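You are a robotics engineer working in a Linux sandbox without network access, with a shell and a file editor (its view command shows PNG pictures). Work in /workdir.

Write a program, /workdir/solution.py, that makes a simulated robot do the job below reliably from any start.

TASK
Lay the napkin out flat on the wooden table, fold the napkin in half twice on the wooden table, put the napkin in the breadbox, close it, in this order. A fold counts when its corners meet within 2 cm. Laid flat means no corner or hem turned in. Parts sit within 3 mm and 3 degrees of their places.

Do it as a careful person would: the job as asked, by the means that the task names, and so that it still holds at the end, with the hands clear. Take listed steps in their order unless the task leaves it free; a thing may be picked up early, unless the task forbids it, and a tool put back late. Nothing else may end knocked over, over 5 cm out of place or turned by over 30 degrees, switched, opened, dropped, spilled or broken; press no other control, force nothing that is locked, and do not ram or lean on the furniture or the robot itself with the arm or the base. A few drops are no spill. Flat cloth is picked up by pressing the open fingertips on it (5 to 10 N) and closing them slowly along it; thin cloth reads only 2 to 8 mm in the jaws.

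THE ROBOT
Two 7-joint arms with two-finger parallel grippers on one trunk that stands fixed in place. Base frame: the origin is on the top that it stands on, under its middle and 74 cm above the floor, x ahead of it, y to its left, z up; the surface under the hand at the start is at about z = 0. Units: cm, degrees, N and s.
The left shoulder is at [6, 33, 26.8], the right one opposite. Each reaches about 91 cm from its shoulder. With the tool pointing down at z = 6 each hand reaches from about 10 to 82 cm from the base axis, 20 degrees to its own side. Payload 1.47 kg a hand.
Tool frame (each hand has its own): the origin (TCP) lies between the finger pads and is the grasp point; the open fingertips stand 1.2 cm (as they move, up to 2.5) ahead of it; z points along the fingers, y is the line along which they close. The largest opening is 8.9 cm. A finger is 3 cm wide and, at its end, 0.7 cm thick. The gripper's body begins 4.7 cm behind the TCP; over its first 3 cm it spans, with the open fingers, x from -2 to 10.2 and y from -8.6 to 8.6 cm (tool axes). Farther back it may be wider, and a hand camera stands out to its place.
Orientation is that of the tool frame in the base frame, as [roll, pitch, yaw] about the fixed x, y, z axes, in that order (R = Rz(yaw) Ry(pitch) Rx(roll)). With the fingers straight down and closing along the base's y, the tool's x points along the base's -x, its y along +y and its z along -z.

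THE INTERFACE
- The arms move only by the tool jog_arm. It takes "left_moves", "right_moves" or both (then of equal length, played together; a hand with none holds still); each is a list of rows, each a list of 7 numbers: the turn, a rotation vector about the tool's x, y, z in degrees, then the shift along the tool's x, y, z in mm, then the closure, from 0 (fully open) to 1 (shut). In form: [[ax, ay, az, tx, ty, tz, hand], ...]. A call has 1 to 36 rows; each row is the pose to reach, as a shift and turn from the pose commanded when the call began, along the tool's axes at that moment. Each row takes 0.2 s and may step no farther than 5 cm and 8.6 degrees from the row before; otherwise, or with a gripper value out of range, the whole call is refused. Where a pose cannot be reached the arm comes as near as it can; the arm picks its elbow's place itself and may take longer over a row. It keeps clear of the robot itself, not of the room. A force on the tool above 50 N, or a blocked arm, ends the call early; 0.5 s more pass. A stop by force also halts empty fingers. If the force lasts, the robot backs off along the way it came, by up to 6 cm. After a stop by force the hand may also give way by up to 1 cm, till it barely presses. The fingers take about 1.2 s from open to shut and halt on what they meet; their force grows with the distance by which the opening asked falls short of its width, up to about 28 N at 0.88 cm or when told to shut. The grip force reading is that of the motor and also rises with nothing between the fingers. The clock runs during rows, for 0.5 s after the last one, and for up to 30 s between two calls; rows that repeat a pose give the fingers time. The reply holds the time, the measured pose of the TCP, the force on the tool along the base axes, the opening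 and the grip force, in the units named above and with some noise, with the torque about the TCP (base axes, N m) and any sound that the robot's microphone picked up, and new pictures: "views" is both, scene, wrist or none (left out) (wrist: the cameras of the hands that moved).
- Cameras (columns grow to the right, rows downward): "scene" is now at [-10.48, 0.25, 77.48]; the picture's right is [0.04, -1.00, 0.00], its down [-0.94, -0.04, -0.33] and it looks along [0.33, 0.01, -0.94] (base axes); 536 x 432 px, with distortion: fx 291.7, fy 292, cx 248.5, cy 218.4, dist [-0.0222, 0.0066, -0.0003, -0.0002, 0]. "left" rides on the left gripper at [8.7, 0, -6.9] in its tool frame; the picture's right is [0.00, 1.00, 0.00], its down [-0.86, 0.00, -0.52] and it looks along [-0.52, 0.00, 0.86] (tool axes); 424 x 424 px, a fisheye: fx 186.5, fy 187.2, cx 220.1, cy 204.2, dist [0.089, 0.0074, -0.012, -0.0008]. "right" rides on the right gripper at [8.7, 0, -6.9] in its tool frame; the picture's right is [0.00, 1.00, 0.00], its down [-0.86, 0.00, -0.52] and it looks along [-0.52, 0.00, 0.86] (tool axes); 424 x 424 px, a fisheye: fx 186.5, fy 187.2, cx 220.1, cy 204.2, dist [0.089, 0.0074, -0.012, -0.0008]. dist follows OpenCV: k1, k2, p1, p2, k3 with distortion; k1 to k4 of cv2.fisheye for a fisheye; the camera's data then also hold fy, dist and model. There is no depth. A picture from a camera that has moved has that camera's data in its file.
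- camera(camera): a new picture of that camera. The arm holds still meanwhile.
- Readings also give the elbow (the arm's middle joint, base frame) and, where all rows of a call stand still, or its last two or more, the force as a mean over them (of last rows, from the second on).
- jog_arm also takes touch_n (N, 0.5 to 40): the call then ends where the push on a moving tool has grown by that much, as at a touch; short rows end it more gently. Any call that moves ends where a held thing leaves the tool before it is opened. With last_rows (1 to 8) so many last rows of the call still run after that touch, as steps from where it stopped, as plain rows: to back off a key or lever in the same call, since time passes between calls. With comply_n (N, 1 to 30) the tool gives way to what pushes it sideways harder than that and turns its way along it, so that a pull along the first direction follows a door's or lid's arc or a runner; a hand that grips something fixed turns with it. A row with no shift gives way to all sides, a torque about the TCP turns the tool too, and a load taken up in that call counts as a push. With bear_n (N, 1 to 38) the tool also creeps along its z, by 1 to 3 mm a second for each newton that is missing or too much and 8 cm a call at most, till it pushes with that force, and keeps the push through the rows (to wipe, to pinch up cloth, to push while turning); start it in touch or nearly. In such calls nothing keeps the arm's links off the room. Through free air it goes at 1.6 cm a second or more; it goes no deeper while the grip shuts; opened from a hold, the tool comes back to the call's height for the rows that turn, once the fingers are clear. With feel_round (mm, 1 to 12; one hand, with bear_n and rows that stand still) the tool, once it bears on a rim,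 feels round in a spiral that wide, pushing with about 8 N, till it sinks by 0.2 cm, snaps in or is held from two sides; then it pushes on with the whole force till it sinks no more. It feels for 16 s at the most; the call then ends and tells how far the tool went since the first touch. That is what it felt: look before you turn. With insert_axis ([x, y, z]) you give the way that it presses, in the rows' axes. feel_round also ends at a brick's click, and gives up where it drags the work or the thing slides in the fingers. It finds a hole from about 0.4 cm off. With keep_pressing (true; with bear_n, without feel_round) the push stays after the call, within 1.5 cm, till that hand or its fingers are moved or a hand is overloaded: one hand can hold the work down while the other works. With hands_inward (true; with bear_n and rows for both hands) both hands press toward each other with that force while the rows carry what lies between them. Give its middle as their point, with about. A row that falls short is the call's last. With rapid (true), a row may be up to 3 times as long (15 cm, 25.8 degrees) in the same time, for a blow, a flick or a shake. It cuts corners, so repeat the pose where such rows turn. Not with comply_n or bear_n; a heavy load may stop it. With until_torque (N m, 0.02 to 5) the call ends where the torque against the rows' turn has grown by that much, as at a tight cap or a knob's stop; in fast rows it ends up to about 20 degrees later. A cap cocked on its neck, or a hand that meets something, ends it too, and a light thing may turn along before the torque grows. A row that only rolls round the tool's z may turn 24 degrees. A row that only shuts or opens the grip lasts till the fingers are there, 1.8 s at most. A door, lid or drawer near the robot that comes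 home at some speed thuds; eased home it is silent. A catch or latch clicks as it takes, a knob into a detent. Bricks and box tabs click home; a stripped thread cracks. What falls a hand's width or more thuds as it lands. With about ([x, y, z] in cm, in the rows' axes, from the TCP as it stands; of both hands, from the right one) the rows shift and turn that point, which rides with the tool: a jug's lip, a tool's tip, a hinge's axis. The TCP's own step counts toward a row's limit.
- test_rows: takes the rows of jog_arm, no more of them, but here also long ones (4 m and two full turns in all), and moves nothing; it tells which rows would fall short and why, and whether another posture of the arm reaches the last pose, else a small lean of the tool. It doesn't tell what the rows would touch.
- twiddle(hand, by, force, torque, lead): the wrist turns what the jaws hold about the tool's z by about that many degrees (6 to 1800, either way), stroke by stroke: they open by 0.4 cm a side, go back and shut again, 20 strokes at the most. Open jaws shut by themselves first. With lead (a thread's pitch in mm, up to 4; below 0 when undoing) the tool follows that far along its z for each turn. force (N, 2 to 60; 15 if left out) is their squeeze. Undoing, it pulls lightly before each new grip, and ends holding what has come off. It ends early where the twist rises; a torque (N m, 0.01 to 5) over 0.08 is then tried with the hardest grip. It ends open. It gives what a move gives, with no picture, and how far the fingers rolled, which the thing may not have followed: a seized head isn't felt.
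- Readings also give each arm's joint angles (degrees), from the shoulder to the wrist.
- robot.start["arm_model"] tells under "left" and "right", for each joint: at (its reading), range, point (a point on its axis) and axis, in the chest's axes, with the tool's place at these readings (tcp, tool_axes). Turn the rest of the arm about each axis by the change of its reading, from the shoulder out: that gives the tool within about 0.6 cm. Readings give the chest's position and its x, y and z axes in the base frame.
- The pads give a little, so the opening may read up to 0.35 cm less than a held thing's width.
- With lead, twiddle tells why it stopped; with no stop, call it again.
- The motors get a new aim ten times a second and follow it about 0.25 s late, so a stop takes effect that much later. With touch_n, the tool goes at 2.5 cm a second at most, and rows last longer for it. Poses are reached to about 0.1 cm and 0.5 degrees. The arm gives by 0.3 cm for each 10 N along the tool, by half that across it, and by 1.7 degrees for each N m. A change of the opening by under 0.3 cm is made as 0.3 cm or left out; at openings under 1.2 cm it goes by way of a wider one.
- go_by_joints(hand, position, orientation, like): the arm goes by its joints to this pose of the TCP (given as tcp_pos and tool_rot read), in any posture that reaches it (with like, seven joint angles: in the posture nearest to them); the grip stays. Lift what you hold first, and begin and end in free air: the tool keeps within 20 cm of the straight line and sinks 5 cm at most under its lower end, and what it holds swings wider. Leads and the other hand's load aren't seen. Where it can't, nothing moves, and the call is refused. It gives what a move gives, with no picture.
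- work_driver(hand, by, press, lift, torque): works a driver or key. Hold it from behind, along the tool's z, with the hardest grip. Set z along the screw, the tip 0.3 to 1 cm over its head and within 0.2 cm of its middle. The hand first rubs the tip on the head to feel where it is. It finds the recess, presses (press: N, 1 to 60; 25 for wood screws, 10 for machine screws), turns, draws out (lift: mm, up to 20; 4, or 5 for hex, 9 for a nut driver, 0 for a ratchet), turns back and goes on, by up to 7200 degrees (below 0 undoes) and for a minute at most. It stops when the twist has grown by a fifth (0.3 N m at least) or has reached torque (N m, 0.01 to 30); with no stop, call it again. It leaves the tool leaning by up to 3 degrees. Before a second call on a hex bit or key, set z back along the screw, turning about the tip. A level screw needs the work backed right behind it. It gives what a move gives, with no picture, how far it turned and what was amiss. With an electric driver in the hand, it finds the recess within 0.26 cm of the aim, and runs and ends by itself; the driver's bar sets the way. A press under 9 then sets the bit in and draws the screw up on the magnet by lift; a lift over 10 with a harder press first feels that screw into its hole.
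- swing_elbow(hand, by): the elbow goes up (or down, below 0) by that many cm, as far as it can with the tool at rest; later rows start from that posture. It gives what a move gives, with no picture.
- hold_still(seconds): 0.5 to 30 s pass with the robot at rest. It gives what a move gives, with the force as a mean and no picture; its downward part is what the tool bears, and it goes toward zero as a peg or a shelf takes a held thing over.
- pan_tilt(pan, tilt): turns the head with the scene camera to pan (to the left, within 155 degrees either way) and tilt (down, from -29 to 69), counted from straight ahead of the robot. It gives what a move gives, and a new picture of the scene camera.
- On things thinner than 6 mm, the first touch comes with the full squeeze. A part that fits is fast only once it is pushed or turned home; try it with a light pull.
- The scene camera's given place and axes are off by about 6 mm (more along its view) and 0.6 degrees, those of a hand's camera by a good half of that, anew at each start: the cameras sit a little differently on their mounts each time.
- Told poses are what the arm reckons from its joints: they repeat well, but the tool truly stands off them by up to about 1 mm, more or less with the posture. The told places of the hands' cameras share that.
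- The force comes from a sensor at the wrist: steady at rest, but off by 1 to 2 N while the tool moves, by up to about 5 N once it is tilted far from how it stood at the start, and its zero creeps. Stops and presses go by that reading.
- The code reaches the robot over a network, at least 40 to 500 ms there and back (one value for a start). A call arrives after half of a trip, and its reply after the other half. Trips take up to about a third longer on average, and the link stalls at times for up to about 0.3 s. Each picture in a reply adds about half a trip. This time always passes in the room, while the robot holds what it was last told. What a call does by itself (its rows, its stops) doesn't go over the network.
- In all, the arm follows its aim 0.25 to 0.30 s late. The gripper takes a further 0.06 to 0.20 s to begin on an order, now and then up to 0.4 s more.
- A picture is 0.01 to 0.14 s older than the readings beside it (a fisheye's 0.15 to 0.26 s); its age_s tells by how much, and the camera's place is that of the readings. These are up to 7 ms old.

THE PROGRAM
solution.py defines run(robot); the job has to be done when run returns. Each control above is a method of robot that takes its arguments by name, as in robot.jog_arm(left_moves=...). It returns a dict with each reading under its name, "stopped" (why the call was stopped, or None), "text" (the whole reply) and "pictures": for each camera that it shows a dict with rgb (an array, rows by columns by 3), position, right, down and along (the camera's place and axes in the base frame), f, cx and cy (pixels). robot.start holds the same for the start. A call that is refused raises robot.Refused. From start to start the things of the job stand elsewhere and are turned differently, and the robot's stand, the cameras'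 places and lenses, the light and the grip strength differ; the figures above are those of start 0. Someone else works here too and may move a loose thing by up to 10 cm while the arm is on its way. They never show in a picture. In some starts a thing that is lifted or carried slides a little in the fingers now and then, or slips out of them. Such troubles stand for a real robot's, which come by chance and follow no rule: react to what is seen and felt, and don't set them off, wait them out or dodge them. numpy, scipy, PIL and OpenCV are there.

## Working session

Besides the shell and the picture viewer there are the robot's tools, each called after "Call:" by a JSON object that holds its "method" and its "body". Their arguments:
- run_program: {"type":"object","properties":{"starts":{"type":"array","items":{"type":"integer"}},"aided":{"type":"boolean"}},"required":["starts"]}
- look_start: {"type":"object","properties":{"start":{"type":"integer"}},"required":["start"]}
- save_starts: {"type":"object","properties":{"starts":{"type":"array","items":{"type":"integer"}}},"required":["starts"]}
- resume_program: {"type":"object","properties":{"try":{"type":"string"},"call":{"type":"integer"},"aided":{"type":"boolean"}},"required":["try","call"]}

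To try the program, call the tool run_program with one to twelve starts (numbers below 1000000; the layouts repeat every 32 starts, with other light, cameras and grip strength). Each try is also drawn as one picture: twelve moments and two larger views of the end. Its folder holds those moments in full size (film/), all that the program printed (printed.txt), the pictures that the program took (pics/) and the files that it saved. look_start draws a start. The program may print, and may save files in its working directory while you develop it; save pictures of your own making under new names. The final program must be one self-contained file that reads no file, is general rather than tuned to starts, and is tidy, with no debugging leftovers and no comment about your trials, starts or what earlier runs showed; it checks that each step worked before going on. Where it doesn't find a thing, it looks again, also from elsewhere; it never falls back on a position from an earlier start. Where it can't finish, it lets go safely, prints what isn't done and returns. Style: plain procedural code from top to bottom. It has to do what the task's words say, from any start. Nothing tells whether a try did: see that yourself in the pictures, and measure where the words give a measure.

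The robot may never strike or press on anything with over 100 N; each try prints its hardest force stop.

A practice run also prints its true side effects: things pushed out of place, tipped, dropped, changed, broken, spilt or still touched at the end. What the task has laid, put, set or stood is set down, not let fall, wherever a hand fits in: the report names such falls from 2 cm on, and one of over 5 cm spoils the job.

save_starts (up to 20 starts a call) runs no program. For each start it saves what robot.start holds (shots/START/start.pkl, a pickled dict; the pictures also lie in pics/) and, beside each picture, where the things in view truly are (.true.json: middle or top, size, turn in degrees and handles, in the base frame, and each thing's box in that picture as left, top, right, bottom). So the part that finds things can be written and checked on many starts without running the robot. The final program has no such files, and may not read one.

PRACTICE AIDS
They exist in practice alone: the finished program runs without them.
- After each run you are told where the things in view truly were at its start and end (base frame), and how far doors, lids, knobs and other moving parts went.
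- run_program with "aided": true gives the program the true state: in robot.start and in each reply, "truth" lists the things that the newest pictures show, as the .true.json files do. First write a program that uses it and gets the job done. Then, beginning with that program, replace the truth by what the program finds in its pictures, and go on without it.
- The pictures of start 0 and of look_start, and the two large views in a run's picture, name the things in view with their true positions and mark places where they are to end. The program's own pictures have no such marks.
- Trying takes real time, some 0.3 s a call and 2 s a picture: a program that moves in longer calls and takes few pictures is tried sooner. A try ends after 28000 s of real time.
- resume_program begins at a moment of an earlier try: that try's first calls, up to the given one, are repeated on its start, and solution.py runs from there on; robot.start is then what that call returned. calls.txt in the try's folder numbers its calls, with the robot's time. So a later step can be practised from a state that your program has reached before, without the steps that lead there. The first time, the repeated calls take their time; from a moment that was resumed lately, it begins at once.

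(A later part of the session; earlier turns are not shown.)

```bash
cd /workdir; sed -n 1,420p dev/main.py
```

```text
CLOTH, NEAR = 33.6, 23.0
TAIL, RIDGE, SKEW = 0.7, 3.7, 50
BITE, TAUT, SLANT = TAIL + RIDGE, 27.3, 34


HELD_BIAS = np.array([-0.08, 0.1, 0.0])
SIDES = (("left", 1), ("right", -1))
CORNERS = (45, 135, -135, -45)


def at(q, z):
    return np.r_[q[:2], z, q[3:]]


def off(q, xy, dz=0.0):
    return q + np.r_[xy, dz, 0, 0, 0]


def width(h):
    return S["last"][h + "_grip_width"]


def picture(h, tag):
    pic = corrected(note(S["robot"].camera(camera=h))["pictures"][h], S["mount"][h])
    keep(pic, tag)
    return pic


def go(h, pose, grip=None):
    """Through free air to the pose; by the joints if the elbow has wandered or the turn is long."""
    if h == "left" and pose[1] < S["right"][1] + 24 and S["right"][1] > -44:
        rise()
        go("right", P([36, -54], 22, -45), 0)
    for again in (False, True):
        if again or abs(sideways(h)) > 5 or abs(twist(h, pose, pose[3]) - twist(h, S[h], S[h][3])) > 80:
            swing(h, pose)
        stopped = move({h: [pose, pose]}, 4.5, 8.3, curved=True, grips=None if grip is None else {h: grip})["stopped"]
        if not stopped and np.linalg.norm(S[h][:3] - pose[:3]) < 1.5:
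            return raise_elbows([h], 7)
    raise Trouble(f"the {h} hand can't get to {pose[:3].round()}")


def rise(z=14):
    """Lifts the low hands; the right one first comes out from under the left arm."""
    if S["right"][1] > 26:
        move({"right": at(off(S["right"], [3, 22 - S["right"][1]]), max(S["right"][2], 8))})
    low = {h: at(S[h], z) for h in HANDS if S[h][2] < z - 3}
    if low:
        move(low)


def park_right():
    park = P([44, -30], 22, -45)
    if S["right"][1] > -44 and np.abs(S["right"] - park).max() > 1.5:
        go("right", park, 0)


def zone():
    """The free stretch of table between the box and the lid."""
    half = lambda q: SIDE / 2 * np.abs(unit(q[2])).sum()
    return S["box"][1] + half(S["box"]), S["lid"][1] - half(S["lid"])


def update_things(view):
    for name, top in (("box", RIM), ("lid", PLATE)):
        if np.linalg.norm(view["eye"][:2] - S[name][:2]) < 48:
            score, place = find_square(view, top, S[name])
            if score > 0.27:
                if np.linalg.norm(place[:2] - S[name][:2]) > 2:
                    log("   MOVED", name, S[name].round(1), place.round(1), round(score, 2))
                S[name] = place


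def look(tag, xy=None, z=27, cam=0):
    rise()
    park_right()
    go("left", P([37, zone()[0] + 20] if xy is None else xy, z, cam), 0)
    view = top_view(picture("left", tag), 0.4)
    show(tag); nap()
    return view


def survey_table():
    S["mount"] = {}
    move({"left": shifted("left", dz=0.2), "right": P([36, -16], 28, 150)}, grips={"left": 0, "right": 0})
    swing("right", P([34, -26], 24, -20))
    swing("left", P([40, 2], 30, 0))
    for h in HANDS:
        pic = snap(h, "mount")
        error, quality = mount_error(pic)
        log("mount", h, error.round(2), round(quality, 2))
        S["mount"][h] = error if quality > 0.25 else np.zeros(3)
    for y in (2, 50, 25, 65, -15):
        go("left", P([40, y], 30, 0))
        view = top_view(picture("left", "zone"), 0)
        for near in ([40, y - 16], [40, y + 6]):
            place = find_square(view, 3, find_square(view, 3, near)[1])[1]
            name = "lid" if find_knob(view, place, 7)[0] > 0.3 else "box"
            score, place = find_square(view, PLATE if name == "lid" else RIM, place)
            log("  square", name, round(score, 2), place.round(1))
            if score > 0.35 and name not in S:
                S[name] = place
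        if "edge" not in S and "box" in S and far_edge(view, S["box"][1] + 17, S["box"][1] + 42):
            S["edge"] = far_edge(view, S["box"][1] + 17, S["box"][1] + 42) - 0.8
        if cloth_mask(view).any():
            S["seen"] = outline(cloth_mask(view)).mean(0)
        if all(k in S for k in ("box", "lid", "edge")):
            log("  table", S["box"], S["lid"], S["edge"]); lid_truth()
            return
    raise Trouble("the box, its lid or the table's edge was not found")


def over(xy):
    """Where the left hand best looks down on a place from."""
    out = np.asarray(xy) - BASE["left"]
    if xy[1] > 42 and xy[0] < 28:
        return BASE["left"] + unit(min(angle(out), 85) - 5) * max(31, np.linalg.norm(out)), 22, min(angle(out), 85) + 65
    return np.array([np.clip(xy[0], 36, 45), max(xy[1], -20)]), 27, 0


def find_napkin(tag):
    """The rim of the napkin, from a view that shows as much of it as can be had."""
    best = None
    for place in (S.pop("seen", None), None, np.array([12.0, 58.0]), np.array([34.0, -10.0]), np.array([40.0, 55.0])):
        for _ in range(2):
            view = look(tag, *(() if place is None else over(place)))
            update_things(view)
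            mask = cloth_mask(view)
            if mask.sum() * RES**2 < 25:
                break
            rim = survey(view, mask)
            if best is None or rim["seen"].mean() > best["seen"].mean():
                best = rim
            if rim["seen"].mean() > 0.93:
                return rim
            place = (rim["rim"].min(0) + rim["rim"].max(0)) / 2
        if best is not None:
            return best
    raise Trouble("the napkin is not in sight")


def surface(xy):
    """Height of what lies under a fingertip here, or None where a finger can't press."""
    for name, inner, top in (("box", SIDE / 2 - 3, 0.6), ("lid", SIDE / 2 + 1, PLATE)):
        d = np.abs(np.array([unit(S[name][2]), unit(S[name][2] + 90)]) @ (xy - S[name][:2])).max()
        if d < inner:
            return None if name == "lid" and d < 5 else top
        if name == "box" and d < SIDE / 2 + 2:
            return None
    return None if xy[0] > S["edge"] + 0.3 else 0.0


def can_pinch(h, tip, out):
    xy = tip - BITE * unit(out)
    heights = [surface(xy), surface(tip - unit(out) * TAIL)]
    clear = np.linalg.norm(xy) > 14 and (np.linalg.norm(xy - BASE["right"]) > 20 if h == "left" else xy[1] < 27)
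    return None not in heights and heights[0] == heights[1] and 19.5 < np.linalg.norm(xy - BASE[h]) < 73 and clear


def hold(h, xy, z, cam):
    """Like air, within the wrist's range; a hand leans away from its own base when close to it, the right one also from the left arm."""
    roll = twist(h, S[h], S[h][3]) + wrap(twist(h, xy, cam) - twist(h, S[h], S[h][3]))
    out = xy - BASE[h]
    pose = air(h, xy, z, angle(out) + np.clip(roll, -162, 162))
    pose[4:] += unit(angle(out)) * 2.4 * max(0, NEAR - np.hypot(np.linalg.norm(out), z - 3))
    if h == "right" and xy[0] < 36:
        pose[5] = min(pose[5], -np.clip(xy[1] - 26, 0, 10))
    return pose


def level(h, xy, cam):
    """The lean that a hand needs to get down here, laid along its camera's bearing so that both fingertips stay level."""
    out = xy - BASE[h]
    lean = air(h, xy, 3, cam)[4:] + unit(angle(out)) * 2.4 * max(0, NEAR - np.linalg.norm(out))
    share = lean @ unit(cam) / (np.linalg.norm(lean) + 1e-9)
    return unit(cam) * np.linalg.norm(lean) * share / max(share**2, 0.4)


def descend(poses):
    move({h: at(q, 7.5) for h, q in poses.items()})
    move(poses, 1.0, touch_n=10)
    if any(np.linalg.norm(S[h][:3] - q[:3]) > 1.2 for h, q in poses.items()):
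        show("short", *poses)
        raise Trouble("a hand could not get down to the napkin")


def reach_over(spots, opening, rolls=None):
    """Brings each hand over its spot, given with its camera's bearing, and gives the poses that are just above the cloth."""
    close = len(spots) == 2 and np.linalg.norm(spots["left"][0] - spots["right"][0]) < 16
    poses = {h: P(xy, (surface(xy) or 0) + 3.2, cam, level(h, xy, cam) + 8 * (close and h == "right") * unit(cam) + (rolls[h] if rolls else 0)) for h, (xy, cam) in spots.items()}
    rise(11)
    for h in HANDS:
        if h in poses:
            go(h, at(poses[h], 11), closure(opening))
    return poses


def press(hands, opening):
    """Presses the open fingertips down and rolls each hand until both of its fingers bear."""
    rest, half = S["last"], opening / 2 + 0.35
    roll, gain = dict.fromkeys(hands, 0.0), dict.fromkeys(hands, 2.8)
    for rows in (6, 3, 3, 3, 3):
        r = play({h: [S[h] + np.r_[0, 0, 0, 0, roll[h] * unit(S[h][3] + 90)]] * rows for h in hands}, bear_n=8)
        shares = {}
        for h in hands:
            f, m = (np.subtract(r[h + key], rest[h + key]) for key in ("_force", "_moment"))
            shares[h] = (100 * np.array([-m[1], m[0]]) - 2.3 * f[:2]) @ unit(S[h][3] + 90) / max(f[2], 3) / half
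            gain[h] /= 2 if shares[h] * roll[h] > 0.1 else 1
            roll[h] = -gain[h] / half * np.clip(shares[h], -1, 1)
        log("     press", *(f"{h} {shares[h]:.2f} z {S[h][2]:.2f}" for h in hands))
        if max(map(abs, shares.values())) < 0.45:
            break


def gather(drifts, start, end=0.0, force=8):
    """Closes the pressed fingers along the cloth, or opens them; each hand drifts so far for each cm that it closes."""
    for _ in range(3):
        widths = [*np.linspace(start, end, int(abs(start - end) / 0.5) + 2)[1:], end]
        paths = {h: [off(S[h], drift * (start - w)) for w in widths] for h, drift in drifts.items()}
        if not play(paths, {h: [closure(w) for w in widths] for h in drifts}, bear_n=force)["stopped"]:
            break
        start = min(map(width, drifts))
    show("gathered", *drifts)


def pinch(tips, ridge=RIDGE, tail=TAIL):
    """tips: for each hand, a tip of the cloth, the bearing in which it points, and the bearing of the hand's camera. The outer finger presses on the tip and draws it to the inner one. A hand that comes up with less than two layers bites deeper."""
    outs = {h: unit(tips[h][1]) for h in tips}
    poses = reach_over({h: (xy - outs[h] * (tail + ridge / 2), cam) for h, (xy, _, cam) in tips.items()}, ridge)
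    descend(poses)
    empty = list(tips)
    for tries in range(3):
        opening = ridge + 0.9 * tries
        if tries:
            move({h: [shifted(h, dz=1.5)] for h in empty})
            let_go(empty, opening)
            move({h: off(poses[h], -outs[h] * (0.5 + 1.3 * tries), 0.4) for h in empty}, 1.0)
        press(empty, opening)
        gather({h: -0.45 * outs[h] for h in empty}, opening)
        S["out"].update({h: tips[h][1] - S[h][3] for h in empty})
        empty = [h for h in tips if width(h) < 0.135]
        if not empty:
            return
        log("   EMPTY", empty)
    nap()
    raise Trouble("a pinch came up empty")


def outward(h):
    """The bearing of the tip that this hand holds."""
    return S[h][3] + S["out"][h]


def carry(goals, step=4.0, **kw):
    r = move(goals, step, **kw)
    if (r["stopped"] and "touch_n" not in kw) or any(width(h) < 0.05 for h in goals):
        show("lost", *goals)
        raise Trouble("the napkin was lost or a hand was stopped")


def let_go(hands, opening=3.0):
    play({h: [S[h]] for h in hands}, grips={h: closure(opening) for h in hands})


def unpinch(hands, opening=RIDGE + 1.2):
    """The pinch in reverse: presses the fingertips down, the outer one the harder, and draws the ridge flat."""
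    move({h: np.r_[S[h][:4], level(h, S[h][:2], S[h][3]) + 1.2 * unit(outward(h))] for h in hands})
    play({h: [S[h]] * 5 for h in hands}, bear_n=4)
    widths = [0, *np.linspace(0, opening, 9)[1:], opening]
    play({h: [off(S[h], unit(outward(h)) * w * 0.47) for w in widths] for h in hands}, {h: [closure(w) for w in widths] for h in hands}, bear_n=4)
    show("unpinched", *hands)
    move({h: shifted(h, dz=9) for h in hands}, step=2.5)


def recover():
    """Sets down whatever is still held and opens the hands."""
    try:
        set_down()
    except Trouble:
        pass
    let_go(HANDS)


def set_down():
    held = [h for h in HANDS if S["grip"][h] > 0.97 and width(h) > 0.1]
    if any(S[h][2] > 7 for h in held):
        h = held[0]
        let_go([other for other in HANDS if other != h])
        if h == "left":
            move({"right": shifted("right", dy=-8, dz=max(0, 14 - S["right"][2]))})
            park_right()
            draw_in()
        else:
            move({"left": shifted("left", dy=8, dz=max(0, 14 - S["left"][2]))})
            go("left", P([42, zone()[0] + 52], 24, 0))
            y, cam = zone()[0] + 14, S[h][3]
            move({h: [air(h, [S["edge"] + dx, y], z, cam) for dx, z in ((-14, 42), (3, 38), (3, 26), (-8, 15), (-36, 4.5))]})
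    elif held and max(S[h][2] for h in held) < 3.6:
        unpinch(held)


def cam_for(h, tip, out):
    """The camera's bearing for a pinch: the one that keeps it ahead of the hands in the carry, if the wrist allows."""
    cam = out - 90 * dict(SIDES)[h]
    return cam if abs(twist(h, tip, cam)) < 150 else cam + 180


def lift(z):
    """The left hand's way up with what it holds, clear of its own shoulder."""
    q = S["left"]
    out = q[:2] - BASE["left"]
    return [at(q, min(q[2] + 10, z)), air("left", BASE["left"] + unit(angle(out)) * np.clip(np.linalg.norm(out), 34, 45), z, q[3])]


def draw_in():
    """Hangs what the left hand holds over the table's far edge and draws it in, so that its lowest corner comes to lie free."""
    h, y0 = "left", zone()[0]
    start, end = np.array([S["edge"] + 4, y0 + 36]), np.array([S["edge"] - 37, y0 + 5.5])
    carry({h: lift(47) + [air(h, start, 45, 10)]}, 4.5, curved=True)
    carry({h: [air(h, start + (end - start) * t, z, 10 - 50 * t) for t, z in ((0, 28), (0.25, 17), (0.6, 9), (1, 4.5))]}, 4)
    S["used"] = S["used"][:1] + [end]


def drape(tip, out):
    pinch({"left": (tip, out, cam_for("left", tip, out))}, 4.6, 1.2)
    S["used"] = [tip]
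    draw_in()
    let_go(["left"])


def abreast(mid, z, line, gap, cams):
    """Both hands on a line of this bearing from the right one to the left one."""
    return {h: hold(h, mid + side * unit(line) * gap / 2, z, cams[h]) + np.r_[0, 0, 0, 0, unit(cams[h]) * 9 * (gap < 16 and h == "right")] for h, side in (("left", 1), ("right", -1))}


def together(*stages):
    return {h: [s[h] for s in stages] for h in HANDS}


def line_of(right, left):
    return 90 + wrap(angle(left[:2] - right[:2]) - 90)


def span():
    """The middle between the hands, the bearing from the right one to the left one, and their distance."""
    return (S["left"][:2] + S["right"][:2]) / 2, line_of(S["right"], S["left"]), np.linalg.norm(S["left"][:2] - S["right"][:2])


def middle():
    """Where the napkin is laid out: along the far edge, with all its corners in reach."""
    return np.array([S["edge"] - 17.8, max(zone()[0] + 20, min(33, 33 - 1.6 * (S["edge"] - 54.3)))])


def spread(side, skew, widest):
    """Hangs the napkin between the hands, draws it taut up to the widest gap, and lays it out: toward the far edge (side 1) or from over it (side -1). skew: the bearing of the held tips from the held edge's outer side."""
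    mid, line, gap = span()
    turns = {h: wrap(90 - 90 * side + side * s * skew - outward(h)) for h, s in SIDES}
    cams = {h: S[h][3] for h in HANDS}
    stage = lambda xy, z, t, slack=0.4: abreast(np.array(xy), z, line + (90 - line) * t, gap - slack, {h: cams[h] + turns[h] * t for h in HANDS})
    centre = middle()
    centre[1] = max(centre[1], zone()[0] + 5 + max(gap, widest) / 2)
    first = mid + 10 * side * unit(line + 90)
    first[0] = np.clip(first[0], 28, 46)
    high = np.array([S["edge"] - (24 if side > 0 else 12), centre[1]])
    carry(together(stage(mid, 7, 0), stage(first, 23, 0.5), stage(high, 35, 1)), 3)
    raise_elbows(HANDS)
    if widest > gap + 0.5:
        r = move(stage(high, 35, 1, gap - widest), 0.25, touch_n=2.5)
        log("   stretch", round(gap, 1), "to", round(span()[2], 1), "of", round(widest, 1), bool(r["stopped"])); show("taut", *HANDS)
        gap = span()[2] - 0.6 * bool(r["stopped"])
    end = centre + [side * (CLOTH / 2 - BITE * unit(skew)[0]), max(0, 13 - gap / 2)]
    end[0] = max(end[0], 22)
    hang = np.array([max(21.5, end[0] - 32) if side > 0 else S["edge"] + 3, end[1]])
    carry(together(stage(hang, 36, 1), stage(hang, 36, 1)), 3)
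    path = ((0, 34.5), (0.08, 32.5), (0.22, 29.5), (0.53, 20), (0.84, 9)) if side > 0 else ((0, 25), (0.22, 17), (0.7, 8))
    carry(together(*[stage(hang + (end - hang) * t, z, 1) for t, z in path], stage(end - [1.3 * side, 0], 5, 1, 0.2), stage(end, 3.4, 1, 0)), 3)
    show("down", *HANDS)
    unpinch(HANDS)


def corner_near(rim, guess, out, span=7.0):
    """Where the two edges that leave a corner meet, or None if they aren't seen."""
    normals, levels = [], []
    for side in (1, -1):
        t, n = unit(out + 180 + 45 * side), unit(out - 45 * side)
        s, d = (rim - guess) @ t, (rim - guess) @ n
        near = (s > 2.5) & (s < span) & (np.abs(d) < np.minimum(s - 0.5, 3.5))
        if near.sum() < 10:
            return None
        normals.append(n)
        levels.append(guess @ n + np.median(d[near]))
    return np.linalg.solve(normals, levels)


def sides_of(corners):
    c = np.array([corners[out] for out in CORNERS])
    return np.linalg.norm(c - np.roll(c, -1, 0), axis=1)


def rectangle(rim):
    """The corners of a roughly oblong rim by their bearings, its yaw, its four sides, and how far each corner's tip falls short."""
    if len(rim) < 100:
        raise Trouble("the napkin is not in sight")
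    box = cv2.boxPoints(cv2.minAreaRect(rim.astype(np.float32))).astype(float)
    yaw = wrap(angle(box[1] - box[0]), 90)
    corners, short = {}, {}
    for out in CORNERS:
        c = box[np.argmax(box @ unit(out + yaw))]
        for _ in range(2):
            better = corner_near(rim, c, out + yaw, 9)
            c = c if better is None else better
        corners[out], short[out] = c, c @ unit(out + yaw) - (rim @ unit(out + yaw)).max()
    c, sides = np.array(list(corners.values())), sides_of(corners)
    area = cv2.contourArea(rim.astype(np.float32))
    dent = max(cv2.pointPolygonTest(c.astype(np.float32), tuple(map(float, p)), True) for p in rim[::3])
    log("   rect", {k: v.round(1).tolist() for k, v in corners.items()}, "yaw", round(yaw), "sides", sides.round(1), "short", np.round(list(short.values()), 1), "area", round(area), "dent", round(dent, 1))
    return {"corners": corners, "yaw": yaw, "sides": sides, "short": short, "area": area, "dent": dent}
```

```bash
cd /workdir; sed -n 420,990p dev/main.py
```

```text
def nearly_open(r):
    return 29 < r["sides"].min() and r["sides"].max() < 38 and r["area"] > 1020


def lies_open(r):
    """Whether it is open but for pleats; a hem that is turned in shortens two opposite sides."""
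    sides = r["sides"]
    return sides.min() > 31 and np.maximum(sides[:2], sides[2:]).min() > 32.8 and r["area"] > 1080 and r["dent"] < 2.1 and max(r["short"].values()) < 1.7


def lies_well(r):
    """Whether the hands can get at it for the first fold."""
    c = r["corners"]
    return abs(r["yaw"]) < 15 and all(can_pinch(h, c[out * s], out * s + r["yaw"]) for h, s in SIDES for out in (45, 135))


def corner_close(corner, out):
    """A corner as seen from straight above and near, how far its tip falls short of it, and how short or blunt the tip is."""
    go("left", P(corner - 8 * unit(out), 12, out), 0)
    rim = outline(cloth_mask(top_view(picture("left", f"c{out:.0f}"), 0.1)))
    for _ in range(2):
        better = corner_near(rim, corner, out, 8)
        if better is None or np.linalg.norm(rim - better, axis=1).min() > 6:
            return corner, 3.0, 3.0
        corner = better
    near = rim[np.linalg.norm(rim - corner, axis=1) < 7]
    short = (corner - near) @ unit(out)
    blunt = np.ptp(near[short < short.min() + 0.4] @ unit(out + 90))
    log("     corner", round(out), "short %.2f blunt %.2f" % (short.min(), blunt))
    return corner, short.min(), max(short.min(), blunt - 1.05)


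def stroke(corner, out):
    """Pins a corner with one finger and strokes its curled tip flat with the other."""
    h, spot = "left", corner - 4.2 * unit(out)
    descend(reach_over({h: (spot, cam_for(h, spot, out))}, 1.2, {h: -1.5 * unit(out)}))
    widths = [1.2] * 5 + [2, 3, 4, 5, 6, 6]
    play({h: [off(S[h], unit(out) * (w - 1.2) / 2) for w in widths]}, grips={h: [closure(w) for w in widths]}, bear_n=3)
    show("stroked", h)
    move({h: shifted(h, dz=7)}, 3.5)


def inspect(r):
    """The rectangle again, with each corner looked at closely and stroked if it is curled, and the flaw that is left at each."""
    corners, short, flaws = {}, {}, {}
    for c in (135, 45, -45, -135):
        corners[c], short[c], flaws[c] = corner_close(r["corners"][c], c + r["yaw"])
        if 0.8 < flaws[c] < 2.0:
            log("   curled", c, round(flaws[c], 2)); nap()
            stroke(corners[c], c + r["yaw"])
            corners[c], short[c], flaws[c] = corner_close(corners[c], c + r["yaw"])
    log("   close", {k: v.round(1).tolist() for k, v in corners.items()}, "flaws", np.round(list(flaws.values()), 2), "sides", sides_of(corners).round(1), "diag", np.round([np.linalg.norm(corners[c] - corners[c - 180]) - short[c] - short[c - 180] for c in (45, 135)], 2)); nap()
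    return {**r, "corners": corners, "short": short, "sides": sides_of(corners)}, flaws


def diagonals(r):
    """The tips of the corners, and the two diagonals between them, the shorter first, each with the bearing of its left end."""
    c = {out: xy - r["short"][out] * unit(out + r["yaw"]) for out, xy in r["corners"].items()}
    return c, *sorted((np.linalg.norm(c[a] - c[a - 180]), a) for a in (45, 135))


def square_up(r):
    """Pulls the shorter diagonal out to its length, or the folds' corners would pass each other by."""
    c, (least, a), (most, _) = diagonals(r)
    outs = {"left": angle(c[a] - c[a - 180]), "right": angle(c[a - 180] - c[a])}
    spots = {h: c[end] - 4.0 * unit(outs[h]) for h, end in (("left", a), ("right", a - 180))}
    descend(reach_over({h: (spots[h], cam_for(h, spots[h], outs[h])) for h in HANDS}, 0.4))
    play({h: [S[h]] * 5 for h in HANDS}, bear_n=4)
    pull = np.linspace(0, (np.clip(most - 0.2, 46.9, 47.4) - least) / 2 + 0.25, 7)[[1, 2, 3, 4, 5, 6, 6, 6]]
    play({h: [off(S[h], unit(outs[h]) * t) for t in pull] for h in HANDS}, bear_n=4)
    show("pulled", *HANDS)
    move({h: shifted(h, dz=6) for h in HANDS}, 2.5)


def open_hem(r, turned):
    """The hem by which to draw an open napkin in. The table's edge combs the two trailing corners out; taking the right hem brings each corner round to them in turn."""
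    doubtful = turned + [c for i, c in enumerate(CORNERS) if r["sides"][[i - 1, i]].max() < CLOTH - 0.5]
    for face in (180, -90) if -45 in doubtful and -135 not in doubtful else (-90, 180):
        pair = {}
        for h, s in SIDES:
            c = wrap(face - 45 * s)
            pair[h] = (r["corners"][c] - unit(c + r["yaw"]) * np.clip(r["short"][c] - 0.6, 0, 6), face + r["yaw"] - s * SKEW)
        if all(can_pinch(h, *pair[h]) for h in HANDS) and line_of(pair["right"][0], pair["left"][0]) < 197:
            return pair


def assign(a, b):
    """The ways in which the two hands can take these two tips, each with the side to which the edge from a to b then faces."""
    for (right, left), side in (((a, b), 1), ((b, a), -1)):
        line = line_of(right[0], left[0])
        if -20 < line < 197 and can_pinch("right", *right) and can_pinch("left", *left):
            yield {"right": right, "left": left}, side, abs(line - 90)


def best_hem(sv):
    """The best hem on the rim that the two hands can take: its score, their tips with the bearings for the pinches, and the side to which it faces."""
    o, n = sv["rim"], len(sv["rim"])
    ends = tips(sv, 35)
    best = (0, None, 0)
    for a in ends:
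        for b in ends:
            i, j = a["i"], b["i"]
            run = np.arange(i, i + (j - i) % n) % n
            length, chord = 0.2 * len(run), np.linalg.norm(o[j] - o[i])
            if not 23 < chord < 35.5 or length > min(chord / 0.86, 38):
                continue
            share = sv["hem"][run[10:-10]].mean()
            score, grips = share - 0.04 * abs(chord - 33), []
            for t, way in ((a, 1), (b, -1)):
                along = angle(o[(t["i"] + 40 * way) % n] - o[(t["i"] + 8 * way) % n])
                diagonal = along + 180 + way * 45
                tip = corner_near(o, t["at"] + 0.5 * unit(diagonal), diagonal)
                short = 2.0 if tip is None else (tip - t["at"]) @ unit(diagonal)
                square = abs(short - 0.5) < 0.6 and t["bend"] < 105
                score += min(t["runs"][way > 0], 8) / 60 - 0.1 * np.clip(short - 0.8, 0, 1.5)
                grips.append((tip, along + 180 + way * (90 - SKEW)) if square else (t["at"] - 0.8 * unit(t["out"]), t["out"]))
            log("   hem?", o[i].round(1), o[j].round(1), round(chord, 1), round(share, 2), round(score, 2))
            for pair, side, turn in assign(*grips):
                merit = score - 0.0007 * turn - 0.06 * side - 0.08 * (side == S.get("side"))
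                if share > 0.6 and merit > best[0]:
                    best = (merit, pair, side)
    return best


def long_way(sv):
    """The two ends of a napkin that lies drawn out along its diagonal, one of them a little way along a hem, so that the two flaps between them are unlike."""
    o, n = sv["rim"], len(sv["rim"])
    far = np.linalg.norm(o[::3, None] - o[::3], axis=2)
    if far.max() < 36:
        return None
    ends = [3 * i for i in np.unravel_index(far.argmax(), far.shape)]
    options = []
    for i, j in (ends, ends[::-1]):
        for way in (1, -1):
            run = min((hem_from(sv, j, way) - j) * way % n, 45)
            k = (j + way * run) % n
            axis = angle(o[k] - o[i])
            out = axis if run < 25 else axis + wrap(sv["heading"][(k - 8 * way) % n] - 90 - axis) * 0.7
            for pair, _, _ in assign((o[i] + 0.8 * unit(axis), axis + 180), (o[k] - 0.8 * unit(out), out)):
                options.append((run + 15 * (np.linalg.norm(o[j] - S["used"][-1]) > 15), pair))
    return max(options, key=lambda t: t[0])[1] if options else None


def best_tip(sv):
    """The place to hang the napkin from, a free corner if there is one, and its bearing."""
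    o = sv["rim"]
    centre = o.mean(0)
    options = [(t["at"], t["out"], min(t["bend"], 90) / 10 + np.minimum(t["runs"], 7).sum()) for t in tips(sv, 40)]
    options += [(o[i], sv["heading"][i] - 90, -10) for i in range(0, len(o), 10)]
    options += [(p + unit(out) * BITE, out, -30) for p in (centre + o[::20]) / 2 for out in (0, 90)]
    merit = lambda t: t[2] + 0.5 * np.linalg.norm(t[0] - centre) + (1.5 if centre[0] < 24 else 0) * (t[0][0] - centre[0]) - 2 * max(0, 22 - np.linalg.norm(t[0] - BITE * unit(t[1]) - BASE["left"])) - 12 * sum(np.linalg.norm(t[0] - q) < 8 for q in S["used"])
    options = [t for t in options if can_pinch("left", t[0], t[1])]
    if not options:
        raise Trouble("no part of the napkin can be reached")
    return max(options, key=merit)[:2]


def take(pair):
    pinch({h: (*grip, cam_for(h, *grip)) for h, grip in pair.items()})


def lay_flat(last=None):
    """Works the napkin open until it lies flat and square, and gives its rectangle."""
    before = pulls = ease = 0
    while S["rounds"] > 0 and time.time() - S["t0"] < S["real"]:
        S["rounds"] -= 1
        try:
            if zone()[1] < middle()[1] + 20 and (last or zone()[1] - zone()[0] < 46):
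                push_lid_aside()
            sv = find_napkin("u%02d" % (ROUNDS - S["rounds"]))
            r = rectangle(sv["rim"])
            turned = [c for c, short in r["short"].items() if short > 1.6]
            if lies_open(r) and lies_well(r):
                r, flaws = inspect(r)
                turned = [c for c in CORNERS if flaws[c] > 0.97 + ease / 3]
                _, (least, _), (most, _) = diagonals(r)
                square = least > max(46.75, most - 0.8) - ease / 2
                if not turned and square and min(r["sides"].min() + 0.35, (r["sides"][:2] + r["sides"][2:]).min() / 2) > 33.25 - ease:
                    return r
                if not turned and not square and pulls < 2:
                    log("-> square")
                    pulls += 1
                    square_up(r)
                    continue
                ease = min(ease + 0.12, 0.6)
            merit, hem, side = best_hem(sv)
            ends = long_way(sv) if last == "drape" else None
            pair = open_hem(r, turned) if nearly_open(r) else None
            if pair:
                log("-> open", turned, pair)
                last, before, pulls, S["side"] = "spread", 0, 0, -1
                take(pair)
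                spread(-1, SKEW, TAUT)
            elif hem and r["area"] > 340 and (last or r["area"] > 450) and merit > (0.58 if ends else 0.45) and (last != "spread" or r["area"] > min(before + 40, 950)):
                log("-> spread", round(merit, 2), side, hem)
                last, before, S["side"] = "spread", r["area"], side
                take(hem)
                spread(side, SKEW, TAUT)
            elif ends:
                log("-> long way", ends)
                last, S["side"] = "long", 0
                take(ends)
                spread(-1, 90, min(span()[2] + 5, 38))
            else:
                tip, out = best_tip(sv)
                log("-> drape", tip.round(1), round(out))
                last = "drape"
                drape(tip, out)
        except Trouble as e:
            log("   TROUBLE:", e)
            before = 0
            recover()
    raise Trouble("the napkin would not lie flat")


def overview(tag, xy, z):
    view = look(tag, xy, z)
    update_things(view)
    return {**rectangle(outline(cloth_mask(view))), "view": view}


def waves(view, spot, across):
    """The check pattern on each side of a spot as a complex number, its phase counted from the spot along this bearing."""
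    u, v = np.meshgrid(3.4 + np.arange(40) * CHECK / 20, np.arange(-1.1, 1.2, 0.2))
    found = []
    for s in (u, -u):
        pts = spot + s[..., None] * unit(across) + v[..., None] * unit(across + 90)
        red, seen = np.minimum(sample(view["red"], pts), 0.7), sample(view["ok"], pts) > 0.9
        red = (red - (red * seen).sum() / (seen.sum() + 1)) * seen
        found.append((red * np.exp(-2j * np.pi * s / CHECK)).mean())
    return np.array(found)


def waves_under(h, spot, across):
    return waves(top_view(picture(h, "ridge"), 0.3), spot, across)


def drift(before, now, gathered):
    """How far the line between the two sides has gone to the left, when each should have come in by half of what was gathered."""
    moved = wrap(np.angle(before / (now + 1e-9)) * CHECK / (2 * np.pi) + [gathered / 2, -gathered / 2], CHECK)
    log("   servo moved", (moved - [gathered / 2, -gathered / 2]).round(2), "amp", abs(before).round(2), abs(now).round(2))
    return moved.mean() * (abs(now).min() > 0.02)


def in_place(hands):
    return dict.fromkeys(hands, np.zeros(2))


def lengths(tag):
    if "truth" in S:
        k = np.array(S["truth"]["napkin"]["own_corners"])[:, :2] - S["right"][:2]
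        _, line, gap = span()
        a, b = k @ unit(line), k @ unit(line + 90)
        if gap > 20:
            log("  == true", tag, *(f"{h} w {width(h)} off {(b[m].max() + b[m].min()) / 2:+.2f} long {np.ptp(b[m]):.1f} k {a[m][b[m].argmin()] - a[m][b[m].argmax()]:+.1f} |" for h, m in (("left", a > 15), ("right", a < 15))))
        else:
            log("  == true", tag, "w", width("left"), width("right"), "off", np.round([(b[i] + b[j]) / 2 for i, j in ((0, 1), (2, 3), (0, 3), (1, 2)) if abs(b[i] - b[j]) > 10], 2), "along", a.round(1), "across", b.round(1))


def take_middle(r):
    """Pinches the napkin up along its middle line, which runs between two rows of checks; the checks also show whether both sides came in alike."""
    ends = {h: (r["corners"][45 * s] + r["corners"][135 * s]) / 2 for h, s in SIDES}
    line = angle(ends["left"] - ends["right"])
    poses, before = reach_over({h: (ends[h] - 1.7 * s * unit(line), line) for h, s in SIDES}, 5.2), {}
    for h in HANDS:
        before[h] = waves_under(h, poses[h][:2], line + 90)
        mid = -np.angle(-before[h].prod()) * CHECK / (4 * np.pi)
        before[h] = before[h] * np.exp(2j * np.pi * mid / CHECK)
        poses[h] = off(poses[h], (mid - 0.28) * unit(line + 90))
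        log("   aim", h, round(mid, 2), poses[h][:2].round(2))
    lengths("hover")
    descend(poses)
    press(HANDS, 5.2)
    gather(in_place(HANDS), 5.2)
    misses = [drift(before[h], waves_under(h, S[h][:2], line + 90), 4.7 - width(h)) for h in HANDS]
    log("  == misses", np.round(misses, 2)); lengths("pinched")
    if min(map(width, HANDS)) < 0.135 or np.abs(np.subtract(misses, 0.15)).max() > 0.8:
        let_go(HANDS)
        raise Trouble("the napkin was not caught by its middle")


def take_strip(r):
    """Gathers the strip into a ridge midway between its open corners. A low ridge comes first, so that the layers bend together; the checks then show where the line has gone, and the hands gather the rest from there."""
    c = r["corners"]
    line = angle(0.7 * (c[45] - c[-45]) + 0.3 * (c[135] - c[-135])) - 90
    far = (c[45] + c[-45]) / 2
    spots = {"left": far + (((c[135] + c[-135]) / 2 - far) @ unit(line) + 1.7) * unit(line), "right": far - 1.7 * unit(line)}
    log("   spots", spots, round(line, 1))
    poses = reach_over({h: (spots[h], line + 90 + 90 * s) for h, s in SIDES}, 5.3)
    descend(poses)
    press(HANDS, 5.3)
    gather(in_place(HANDS), 5.3, 2.7)
    play({h: [shifted(h, dz=0.3), shifted(h, dz=0.9), shifted(h, dz=2.5)] for h in HANDS}, dict.fromkeys(HANDS, closure(3.1)))
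    move({h: [at(poses[h], 9)] * 2 for h in HANDS}, grips=dict.fromkeys(HANDS, closure(S["second"])))
    for h in HANDS:
        poses[h] = off(poses[h], unit(line + 90) * (0.15 + drift(waves(r["view"], spots[h], line + 90), waves_under(h, spots[h], line + 90), 2.2)))
    lengths("hover")
    descend(poses)
    press(HANDS, S["second"])
    gather(in_place(HANDS), S["second"])
    if S.get("peek"):
        log("  == misses", {h: round(drift(waves(r["view"], spots[h], line + 90), waves_under(h, S[h][:2], line + 90), S["second"] + 1.7 - width(h)), 2) for h in HANDS}); lengths("pinched")
    if min(map(width, HANDS)) < 0.05:
        raise Trouble("a pinch came up empty")


def held_line(pull=0.3):
    """Gives a function for the two hands' poses as they carry a line between them: its middle, height and bearing, and the hands' lean."""
    (_, line, gap), cams = span(), {h: S[h][3] for h in HANDS}
    return lambda xy, z, to, lean=(0, 0), pull=pull: {h: q + np.r_[0, 0, 0, 0, lean] for h, q in abreast(np.asarray(xy, float), z, to, gap + pull, {h: cams[h] + to - line for h in HANDS}).items()}


def leave(way, tall, opening, floor=0.0, down=18):
    """Lets go of a ridge and lays it over this way with the back finger, like a flap, down to this slope."""
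    let_go(HANDS, opening)
    arc = [(0, tall)] + [(opening / 2 - 0.1 + tall * c, tall * s) for c, s in map(unit, np.linspace(80, down, 4))]
    move({h: [at(off(S[h], along * unit(way)), floor + 2.35 + z) for along, z in arc + [(arc[-1][0], 8.5)]] for h in HANDS}, 1.5)


def state(tag, new=True):
    if S.get("peek"):
        if new:
            picture("left", tag)
        if "truth" in S:
            k = np.array(S["truth"]["napkin"]["own_corners"])
            log("  ==", tag, "call", S["n"], "w", width("left"), width("right"), "k0", k[0], "rel0", (k[1:] - k[0]).round(1).tolist(), "top", S["truth"]["napkin"]["top_z"], "max", pairs()[5].round(1))


def fold_once(r):
    """Lifts the napkin by its middle line and draws it in over the table's far edge, which combs the halves together. It is laid down aslant, so that the wrists can turn the next fold to that edge too."""
    take_middle(r)
    (mid, line, _), stage = span(), held_line()
    end = np.array([0.6 * S["edge"] - 0.9, max(27, zone()[0] + 27)])
    arc = lambda turn: end + 38 * (unit(90 - SLANT) - unit(90 - turn))
    out = [S["edge"] + 3, arc(0)[1]]
    carry(together(stage(mid, 19, line), stage(out, 20, 90), stage(out, 20, 90)), 2.5); state("Ah")
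    carry(together(stage(out, 9, 90), *[stage(arc(SLANT * t), z, 90 - SLANT * t) for t, z in ((0, 6), (0.25, 4.6), (0.5, 4), (0.75, 3.6), (1, 3.4))]), 2); state("Ad")
    leave(180 - SLANT, 1.5, 3.6)
    r = overview("Aend", [36, end[1] - 3], 26); state("Ae", False)
    return r


def fold_again(r):
    """Lifts the strip by its middle and draws it in over the far edge in the same way."""
    take_strip(r); state("Bp", False)
    (mid, line, _), stage = span(), held_line()
    x, y = S["edge"], max(15, zone()[0] + 18)
    carry(together(stage(mid, 18, line), stage([x + 3, y], 19, 90), stage([x + 3, y], 19, 90)), 2.5); state("Bh")
    raise_elbows(HANDS)
    carry(together(*[stage([x + s, y], z, 90) for s, z in ((3, 9), (-1, 6.5), (-8, 4.4), (-16.5, 3.4))]), 2); state("Bd")
    root = span()[0]
    leave(180, (S["second"] + 2.2) / 2 - 0.8, 3.0, down=S["down"]); state("Bl")
    r = overview("Bend", root + [1, 0], 18); state("Be", False)
    S["root"] = ((r["corners"][45] + r["corners"][-45]) / 2 - root)[0]
    log("   root", round(S["root"], 2))
    return r


def take_flap(r):
    """Takes the folded napkin by the flap along its last fold: one finger pins the flap's root while the other scoops it up."""
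    c, opening = r["corners"], 6.0
    line = angle(c[45] + c[135] - c[-45] - c[-135])
    line = (line + angle(c[135] - c[-135])) / 2
    out = unit(line + 90)
    start = (c[45] + c[-45]) / 2 @ out + S["root"] + opening / 2 - 0.3
    ends = {"left": c[135] - 1.7 * unit(line), "right": c[-135] + 1.7 * unit(line)}
    descend(reach_over({h: (ends[h] + (start - ends[h] @ out) * out, line - 90 + 90 * s) for h, s in SIDES}, opening, dict.fromkeys(HANDS, 3 * out)))
    press(HANDS, opening)
    gather(dict.fromkeys(HANDS, -0.48 * out), opening); state("Cp")
    if min(map(width, HANDS)) < 0.1:
        raise Trouble("the folded napkin was missed")


def stow(r):
    """Lifts the folded napkin and draws it into the box over the far rim."""
    take_flap(r)
    (mid, line, _), stage, hang = span(), held_line(0.1), S["root"] + 4.5
    box, yaw = S["box"][:2], S["box"][2]
    past = lambda s, z: stage(box + s * unit(yaw), z, yaw + 90)
    beyond = max(19, S["edge"] + 3 - box[0])
    carry(together(stage(mid - 8 * unit(line + 90), hang, line), stage([box[0] + beyond, mid[1]], hang + 1, 90), past(beyond, hang + 1), past(beyond, hang + 1)), 2.5); state("Ch")
    raise_elbows(HANDS)
    carry(together(past(beyond, 11), past(11.6, 10.5), past(7.5, 9.5), past(3, 5), past(-5, 3.9)), 2); state("Cd")
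    leave(yaw + 180, 16.3 - S["root"], 2.0, 0.6, 35)
    go("left", P(box - [4, 0], 19, 0), 0)
    pic = picture("left", "Cend"); state("Ce", False); lid_truth()
    return rectangle(outline(cloth_mask(top_view(pic, 1.0))))


def in_box_axes(xy):
    """How far from the box's middle, by the larger of the two ways along its walls."""
    return np.abs((xy - S["box"][:2]) @ unit(S["box"][2] + np.array([0, 90]))).max(-1)


def measure(name):
    """The top of the box or lid as fit_square gives it, seen from straight above."""
    for tries in range(5):
        z = RIM if name == "box" else np.interp(in_box_axes(S["lid"][:2]), [0.5, 1, 11, 13, 23, 24], PLATE + np.array([RIM - 0.6, RIM, RIM, 3, 2.5, 0]))
        spot, high = S[name][:2] - [4, 0], 10 * (tries == 2)
        go("left", P(spot, z + 14 + high, 0), 0)
        pic = picture("left", name)
        seen, knob = find_knob(top_view(pic, z + KNOB), S["lid"], 16 + high) if name == "lid" else (0, None)
        score, place = find_square(top_view(pic, 0), z, *((knob, 3) if seen > 0.3 else (S[name], 12 + high)))
        fit = fit_square(pic, place[:2], place[2], z) if score > 0.25 else None
        log("   measure", name, round(seen, 2), round(score, 2), place.round(1), None if fit is None else fit.round(2)); lid_truth()
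        if score > 0.25:
            S[name] = place if fit is None else fit[:3]
        if fit is not None and not high and np.linalg.norm(fit[:2] - [4, 0] - spot) < 2.5:
            return fit
    raise Trouble(f"the {name} can't be made out")


def take_lid():
    """Grips the lid's knob, and gives the height of the hand at which the lid would stand on the table."""
    for _ in range(4):
        fit = measure("lid")
        pose = P(fit[:2] - KNOB * np.radians(fit[4:]) / 2, fit[3] + KNOB - 0.2, fit[2])
        move({"left": at(pose, pose[2] + 4.5)}, grips={"left": closure(6.5)})
        if not move({"left": pose}, 1.0, touch_n=5)["stopped"]:
            play({"left": [S["left"]] * 2}, grips={"left": 1})
            show("knob", "left")
            if 2.6 < width("left") < 3.7:
                return S["left"][2] - (fit[3] - PLATE) * (fit[3] > PLATE + 0.6)
        leave_lid()
    raise Trouble("the lid's knob was missed")


def leave_lid():
    S["lid"][:2] = S["left"][:2]
    let_go(["left"], 6.5)
    move({"left": shifted("left", dz=6)})


def push_lid_aside():
    """Slides the lid to the left, to make room for the napkin."""
    rise()
    park_right()
    take_lid()
    move({"left": shifted("left", dy=middle()[1] + 22 - zone()[1])}, 2.5)
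    leave_lid()


def beside_box(z, gap=3.0):
    return P(S["box"][:2] + (SIDE + gap) * unit(S["box"][2] + 90), z, S["box"][2])


def set_lid_beside(low):
    """Takes the held lid off the box and stands it on the table, well clear of it."""
    carry({"left": [at(S["left"], low + RIM + 2), beside_box(low + RIM + 2), beside_box(low + 2), beside_box(low + 2, 12)]}, 3)
    move({"left": beside_box(low - 0.5, 12)}, 0.4, touch_n=3)


def seat_lid(low):
    """Carries the held lid over the box, lines it up by sight, and works it down into the rim; tells whether it sank in."""
    h, box = "left", S["box"]
    above = P(box[:2], low + RIM + 2, box[2])
    carry({h: [at(S[h], low + 1), beside_box(low + 1), beside_box(above[2]), above, above]}, 3)
    for _ in range(4):
        fit = fit_square(picture(h, "held"), S[h][:2], S[h][3], S[h][2] - low + PLATE)
        log("   held", None if fit is None else fit.round(2), S[h].round(2)); lid_truth()
        if fit is None or np.linalg.norm(fit[4:]) > 2.5:
            return False
        miss = box - fit[:3] + HELD_BIAS
        if np.linalg.norm(miss[:2]) < 0.07 and abs(miss[2]) < 0.45:
            break
        goal = S[h] + [miss[0], miss[1], 0, miss[2], 0, 0]
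        carry({h: [goal, goal]})
    slid = S[h][2] - low + PLATE + 0.2 - fit[3]
    on_rim = low + RIM + slid * (abs(slid) > 0.35)
    carry({h: at(S[h], on_rim - 1.2)}, 0.4, touch_n=3)
    show("touch", h)
    centre = S[h]
    for wide in (0.25, 0.55):
        rows = [[*wide * min(1, a / 360) * unit(a), 0, 2.4 * wide * unit(2.4 * a)[1], 0, 0] for a in range(0, 900, 45)] + [np.zeros(6)] * 2
        play({h: [at(centre + row, S[h][2]) for row in rows]}, bear_n=6)
        show("wiggled", h); log("   sunk", round(S[h][2] - on_rim, 2), "slid", round(slid, 2))
        if -1.2 < S[h][2] - on_rim < -0.55:
            break
    return -1.5 < S[h][2] - on_rim < -0.3


def close_box(tries=7):
    """Puts the lid on the box, until it is seen to sit in place."""
    for _ in range(tries):
        try:
            if in_box_axes(S["lid"][:2]) < SIDE + 6:
                set_lid_beside(take_lid())
                leave_lid()
            box = measure("box")
            low = take_lid()
            sunk = seat_lid(low)
            if not sunk:
                set_lid_beside(low)
            leave_lid()
            if sunk:
                miss = measure("lid") - box
                log("   seat", miss.round(2))
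                if np.linalg.norm(miss[:2]) < 0.9 and abs(miss[2]) < 2.5 and miss[3] < 0.88 and np.linalg.norm(miss[4:]) < 1.1:
                    return
        except Trouble as e:
            log("   TROUBLE:", e)
            if S["grip"]["left"] > 0.97:
                if width("left") > 2:
                    move({"left": at(S["left"], 3.5)}, 0.5, touch_n=3)
                leave_lid()
    raise Trouble("the lid would not sit on the box")


ROUNDS = 20
STEPS = ("laying the napkin flat", "the first fold", "the second fold", "putting it in the breadbox", "closing the breadbox")


def pairs():
    k = np.array(S["truth"]["napkin"]["own_corners"])
    return np.sort(np.linalg.norm(k[:, None] - k, axis=2)[np.triu_indices(4, 1)])


def run(robot):
    begin(robot)
    S.update(rounds=ROUNDS, real=2100, t0=time.time(), used=[], peek=True, second=5.4, down=35, out={}, done=0)
    try:
        survey_table()
        job()
    except Trouble as e:
        log("GAVE UP", e)
        print(f"Stopped, because {e}. Not done: {', '.join(STEPS[S['done']:])}.")
    try:
        recover()
        rise(18)
    except Trouble as e:
        print(f"The hands may not be clear, because {e}.")
    show("end")


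def is_strip(r):
    s = r["sides"]
    return abs(r["yaw"] + SLANT) < 10 and all(16 < s[i] < 18.3 and 32.5 < s[i + 1] < 35.6 for i in (0, 2)) and r["dent"] < 1.6


def is_packet(r):
    return abs(r["yaw"]) < 25 and 15.5 < r["sides"].min() and r["sides"].max() < 20 and r["dent"] < 2.2


def is_stowed(r):
    return 15 < r["sides"].min() and r["sides"].max() < 21 and in_box_axes(np.array(list(r["corners"].values()))).max() < SIDE / 2 - 0.2


def job():
    """Does the steps in their order and checks each; a fold that came out badly is opened and made anew."""
    steps = ((lambda r: lay_flat(), bool), (fold_once, is_strip), (fold_again, is_packet), (stow, is_stowed))
    r = None
    while S["done"] < len(steps):
        step, check = steps[S["done"]]
        try:
            r = step(r)
            S["done"] = S["done"] + 1 if check(r) else 0
        except Trouble as e:
            log("   TROUBLE:", e)
            if S["done"] == 0:
                raise
            recover()
            S["rounds"] -= 1
            r = rectangle(find_napkin("again")["rim"])
            if not (S["done"] == 3 and S["rounds"] > -3 and is_packet(r) and in_box_axes(r["corners"][-45]) > SIDE / 2 + 1.5):
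                S["done"] = 0
        log("DONE", S["done"])
    close_box()
    log("CLOSED")
```

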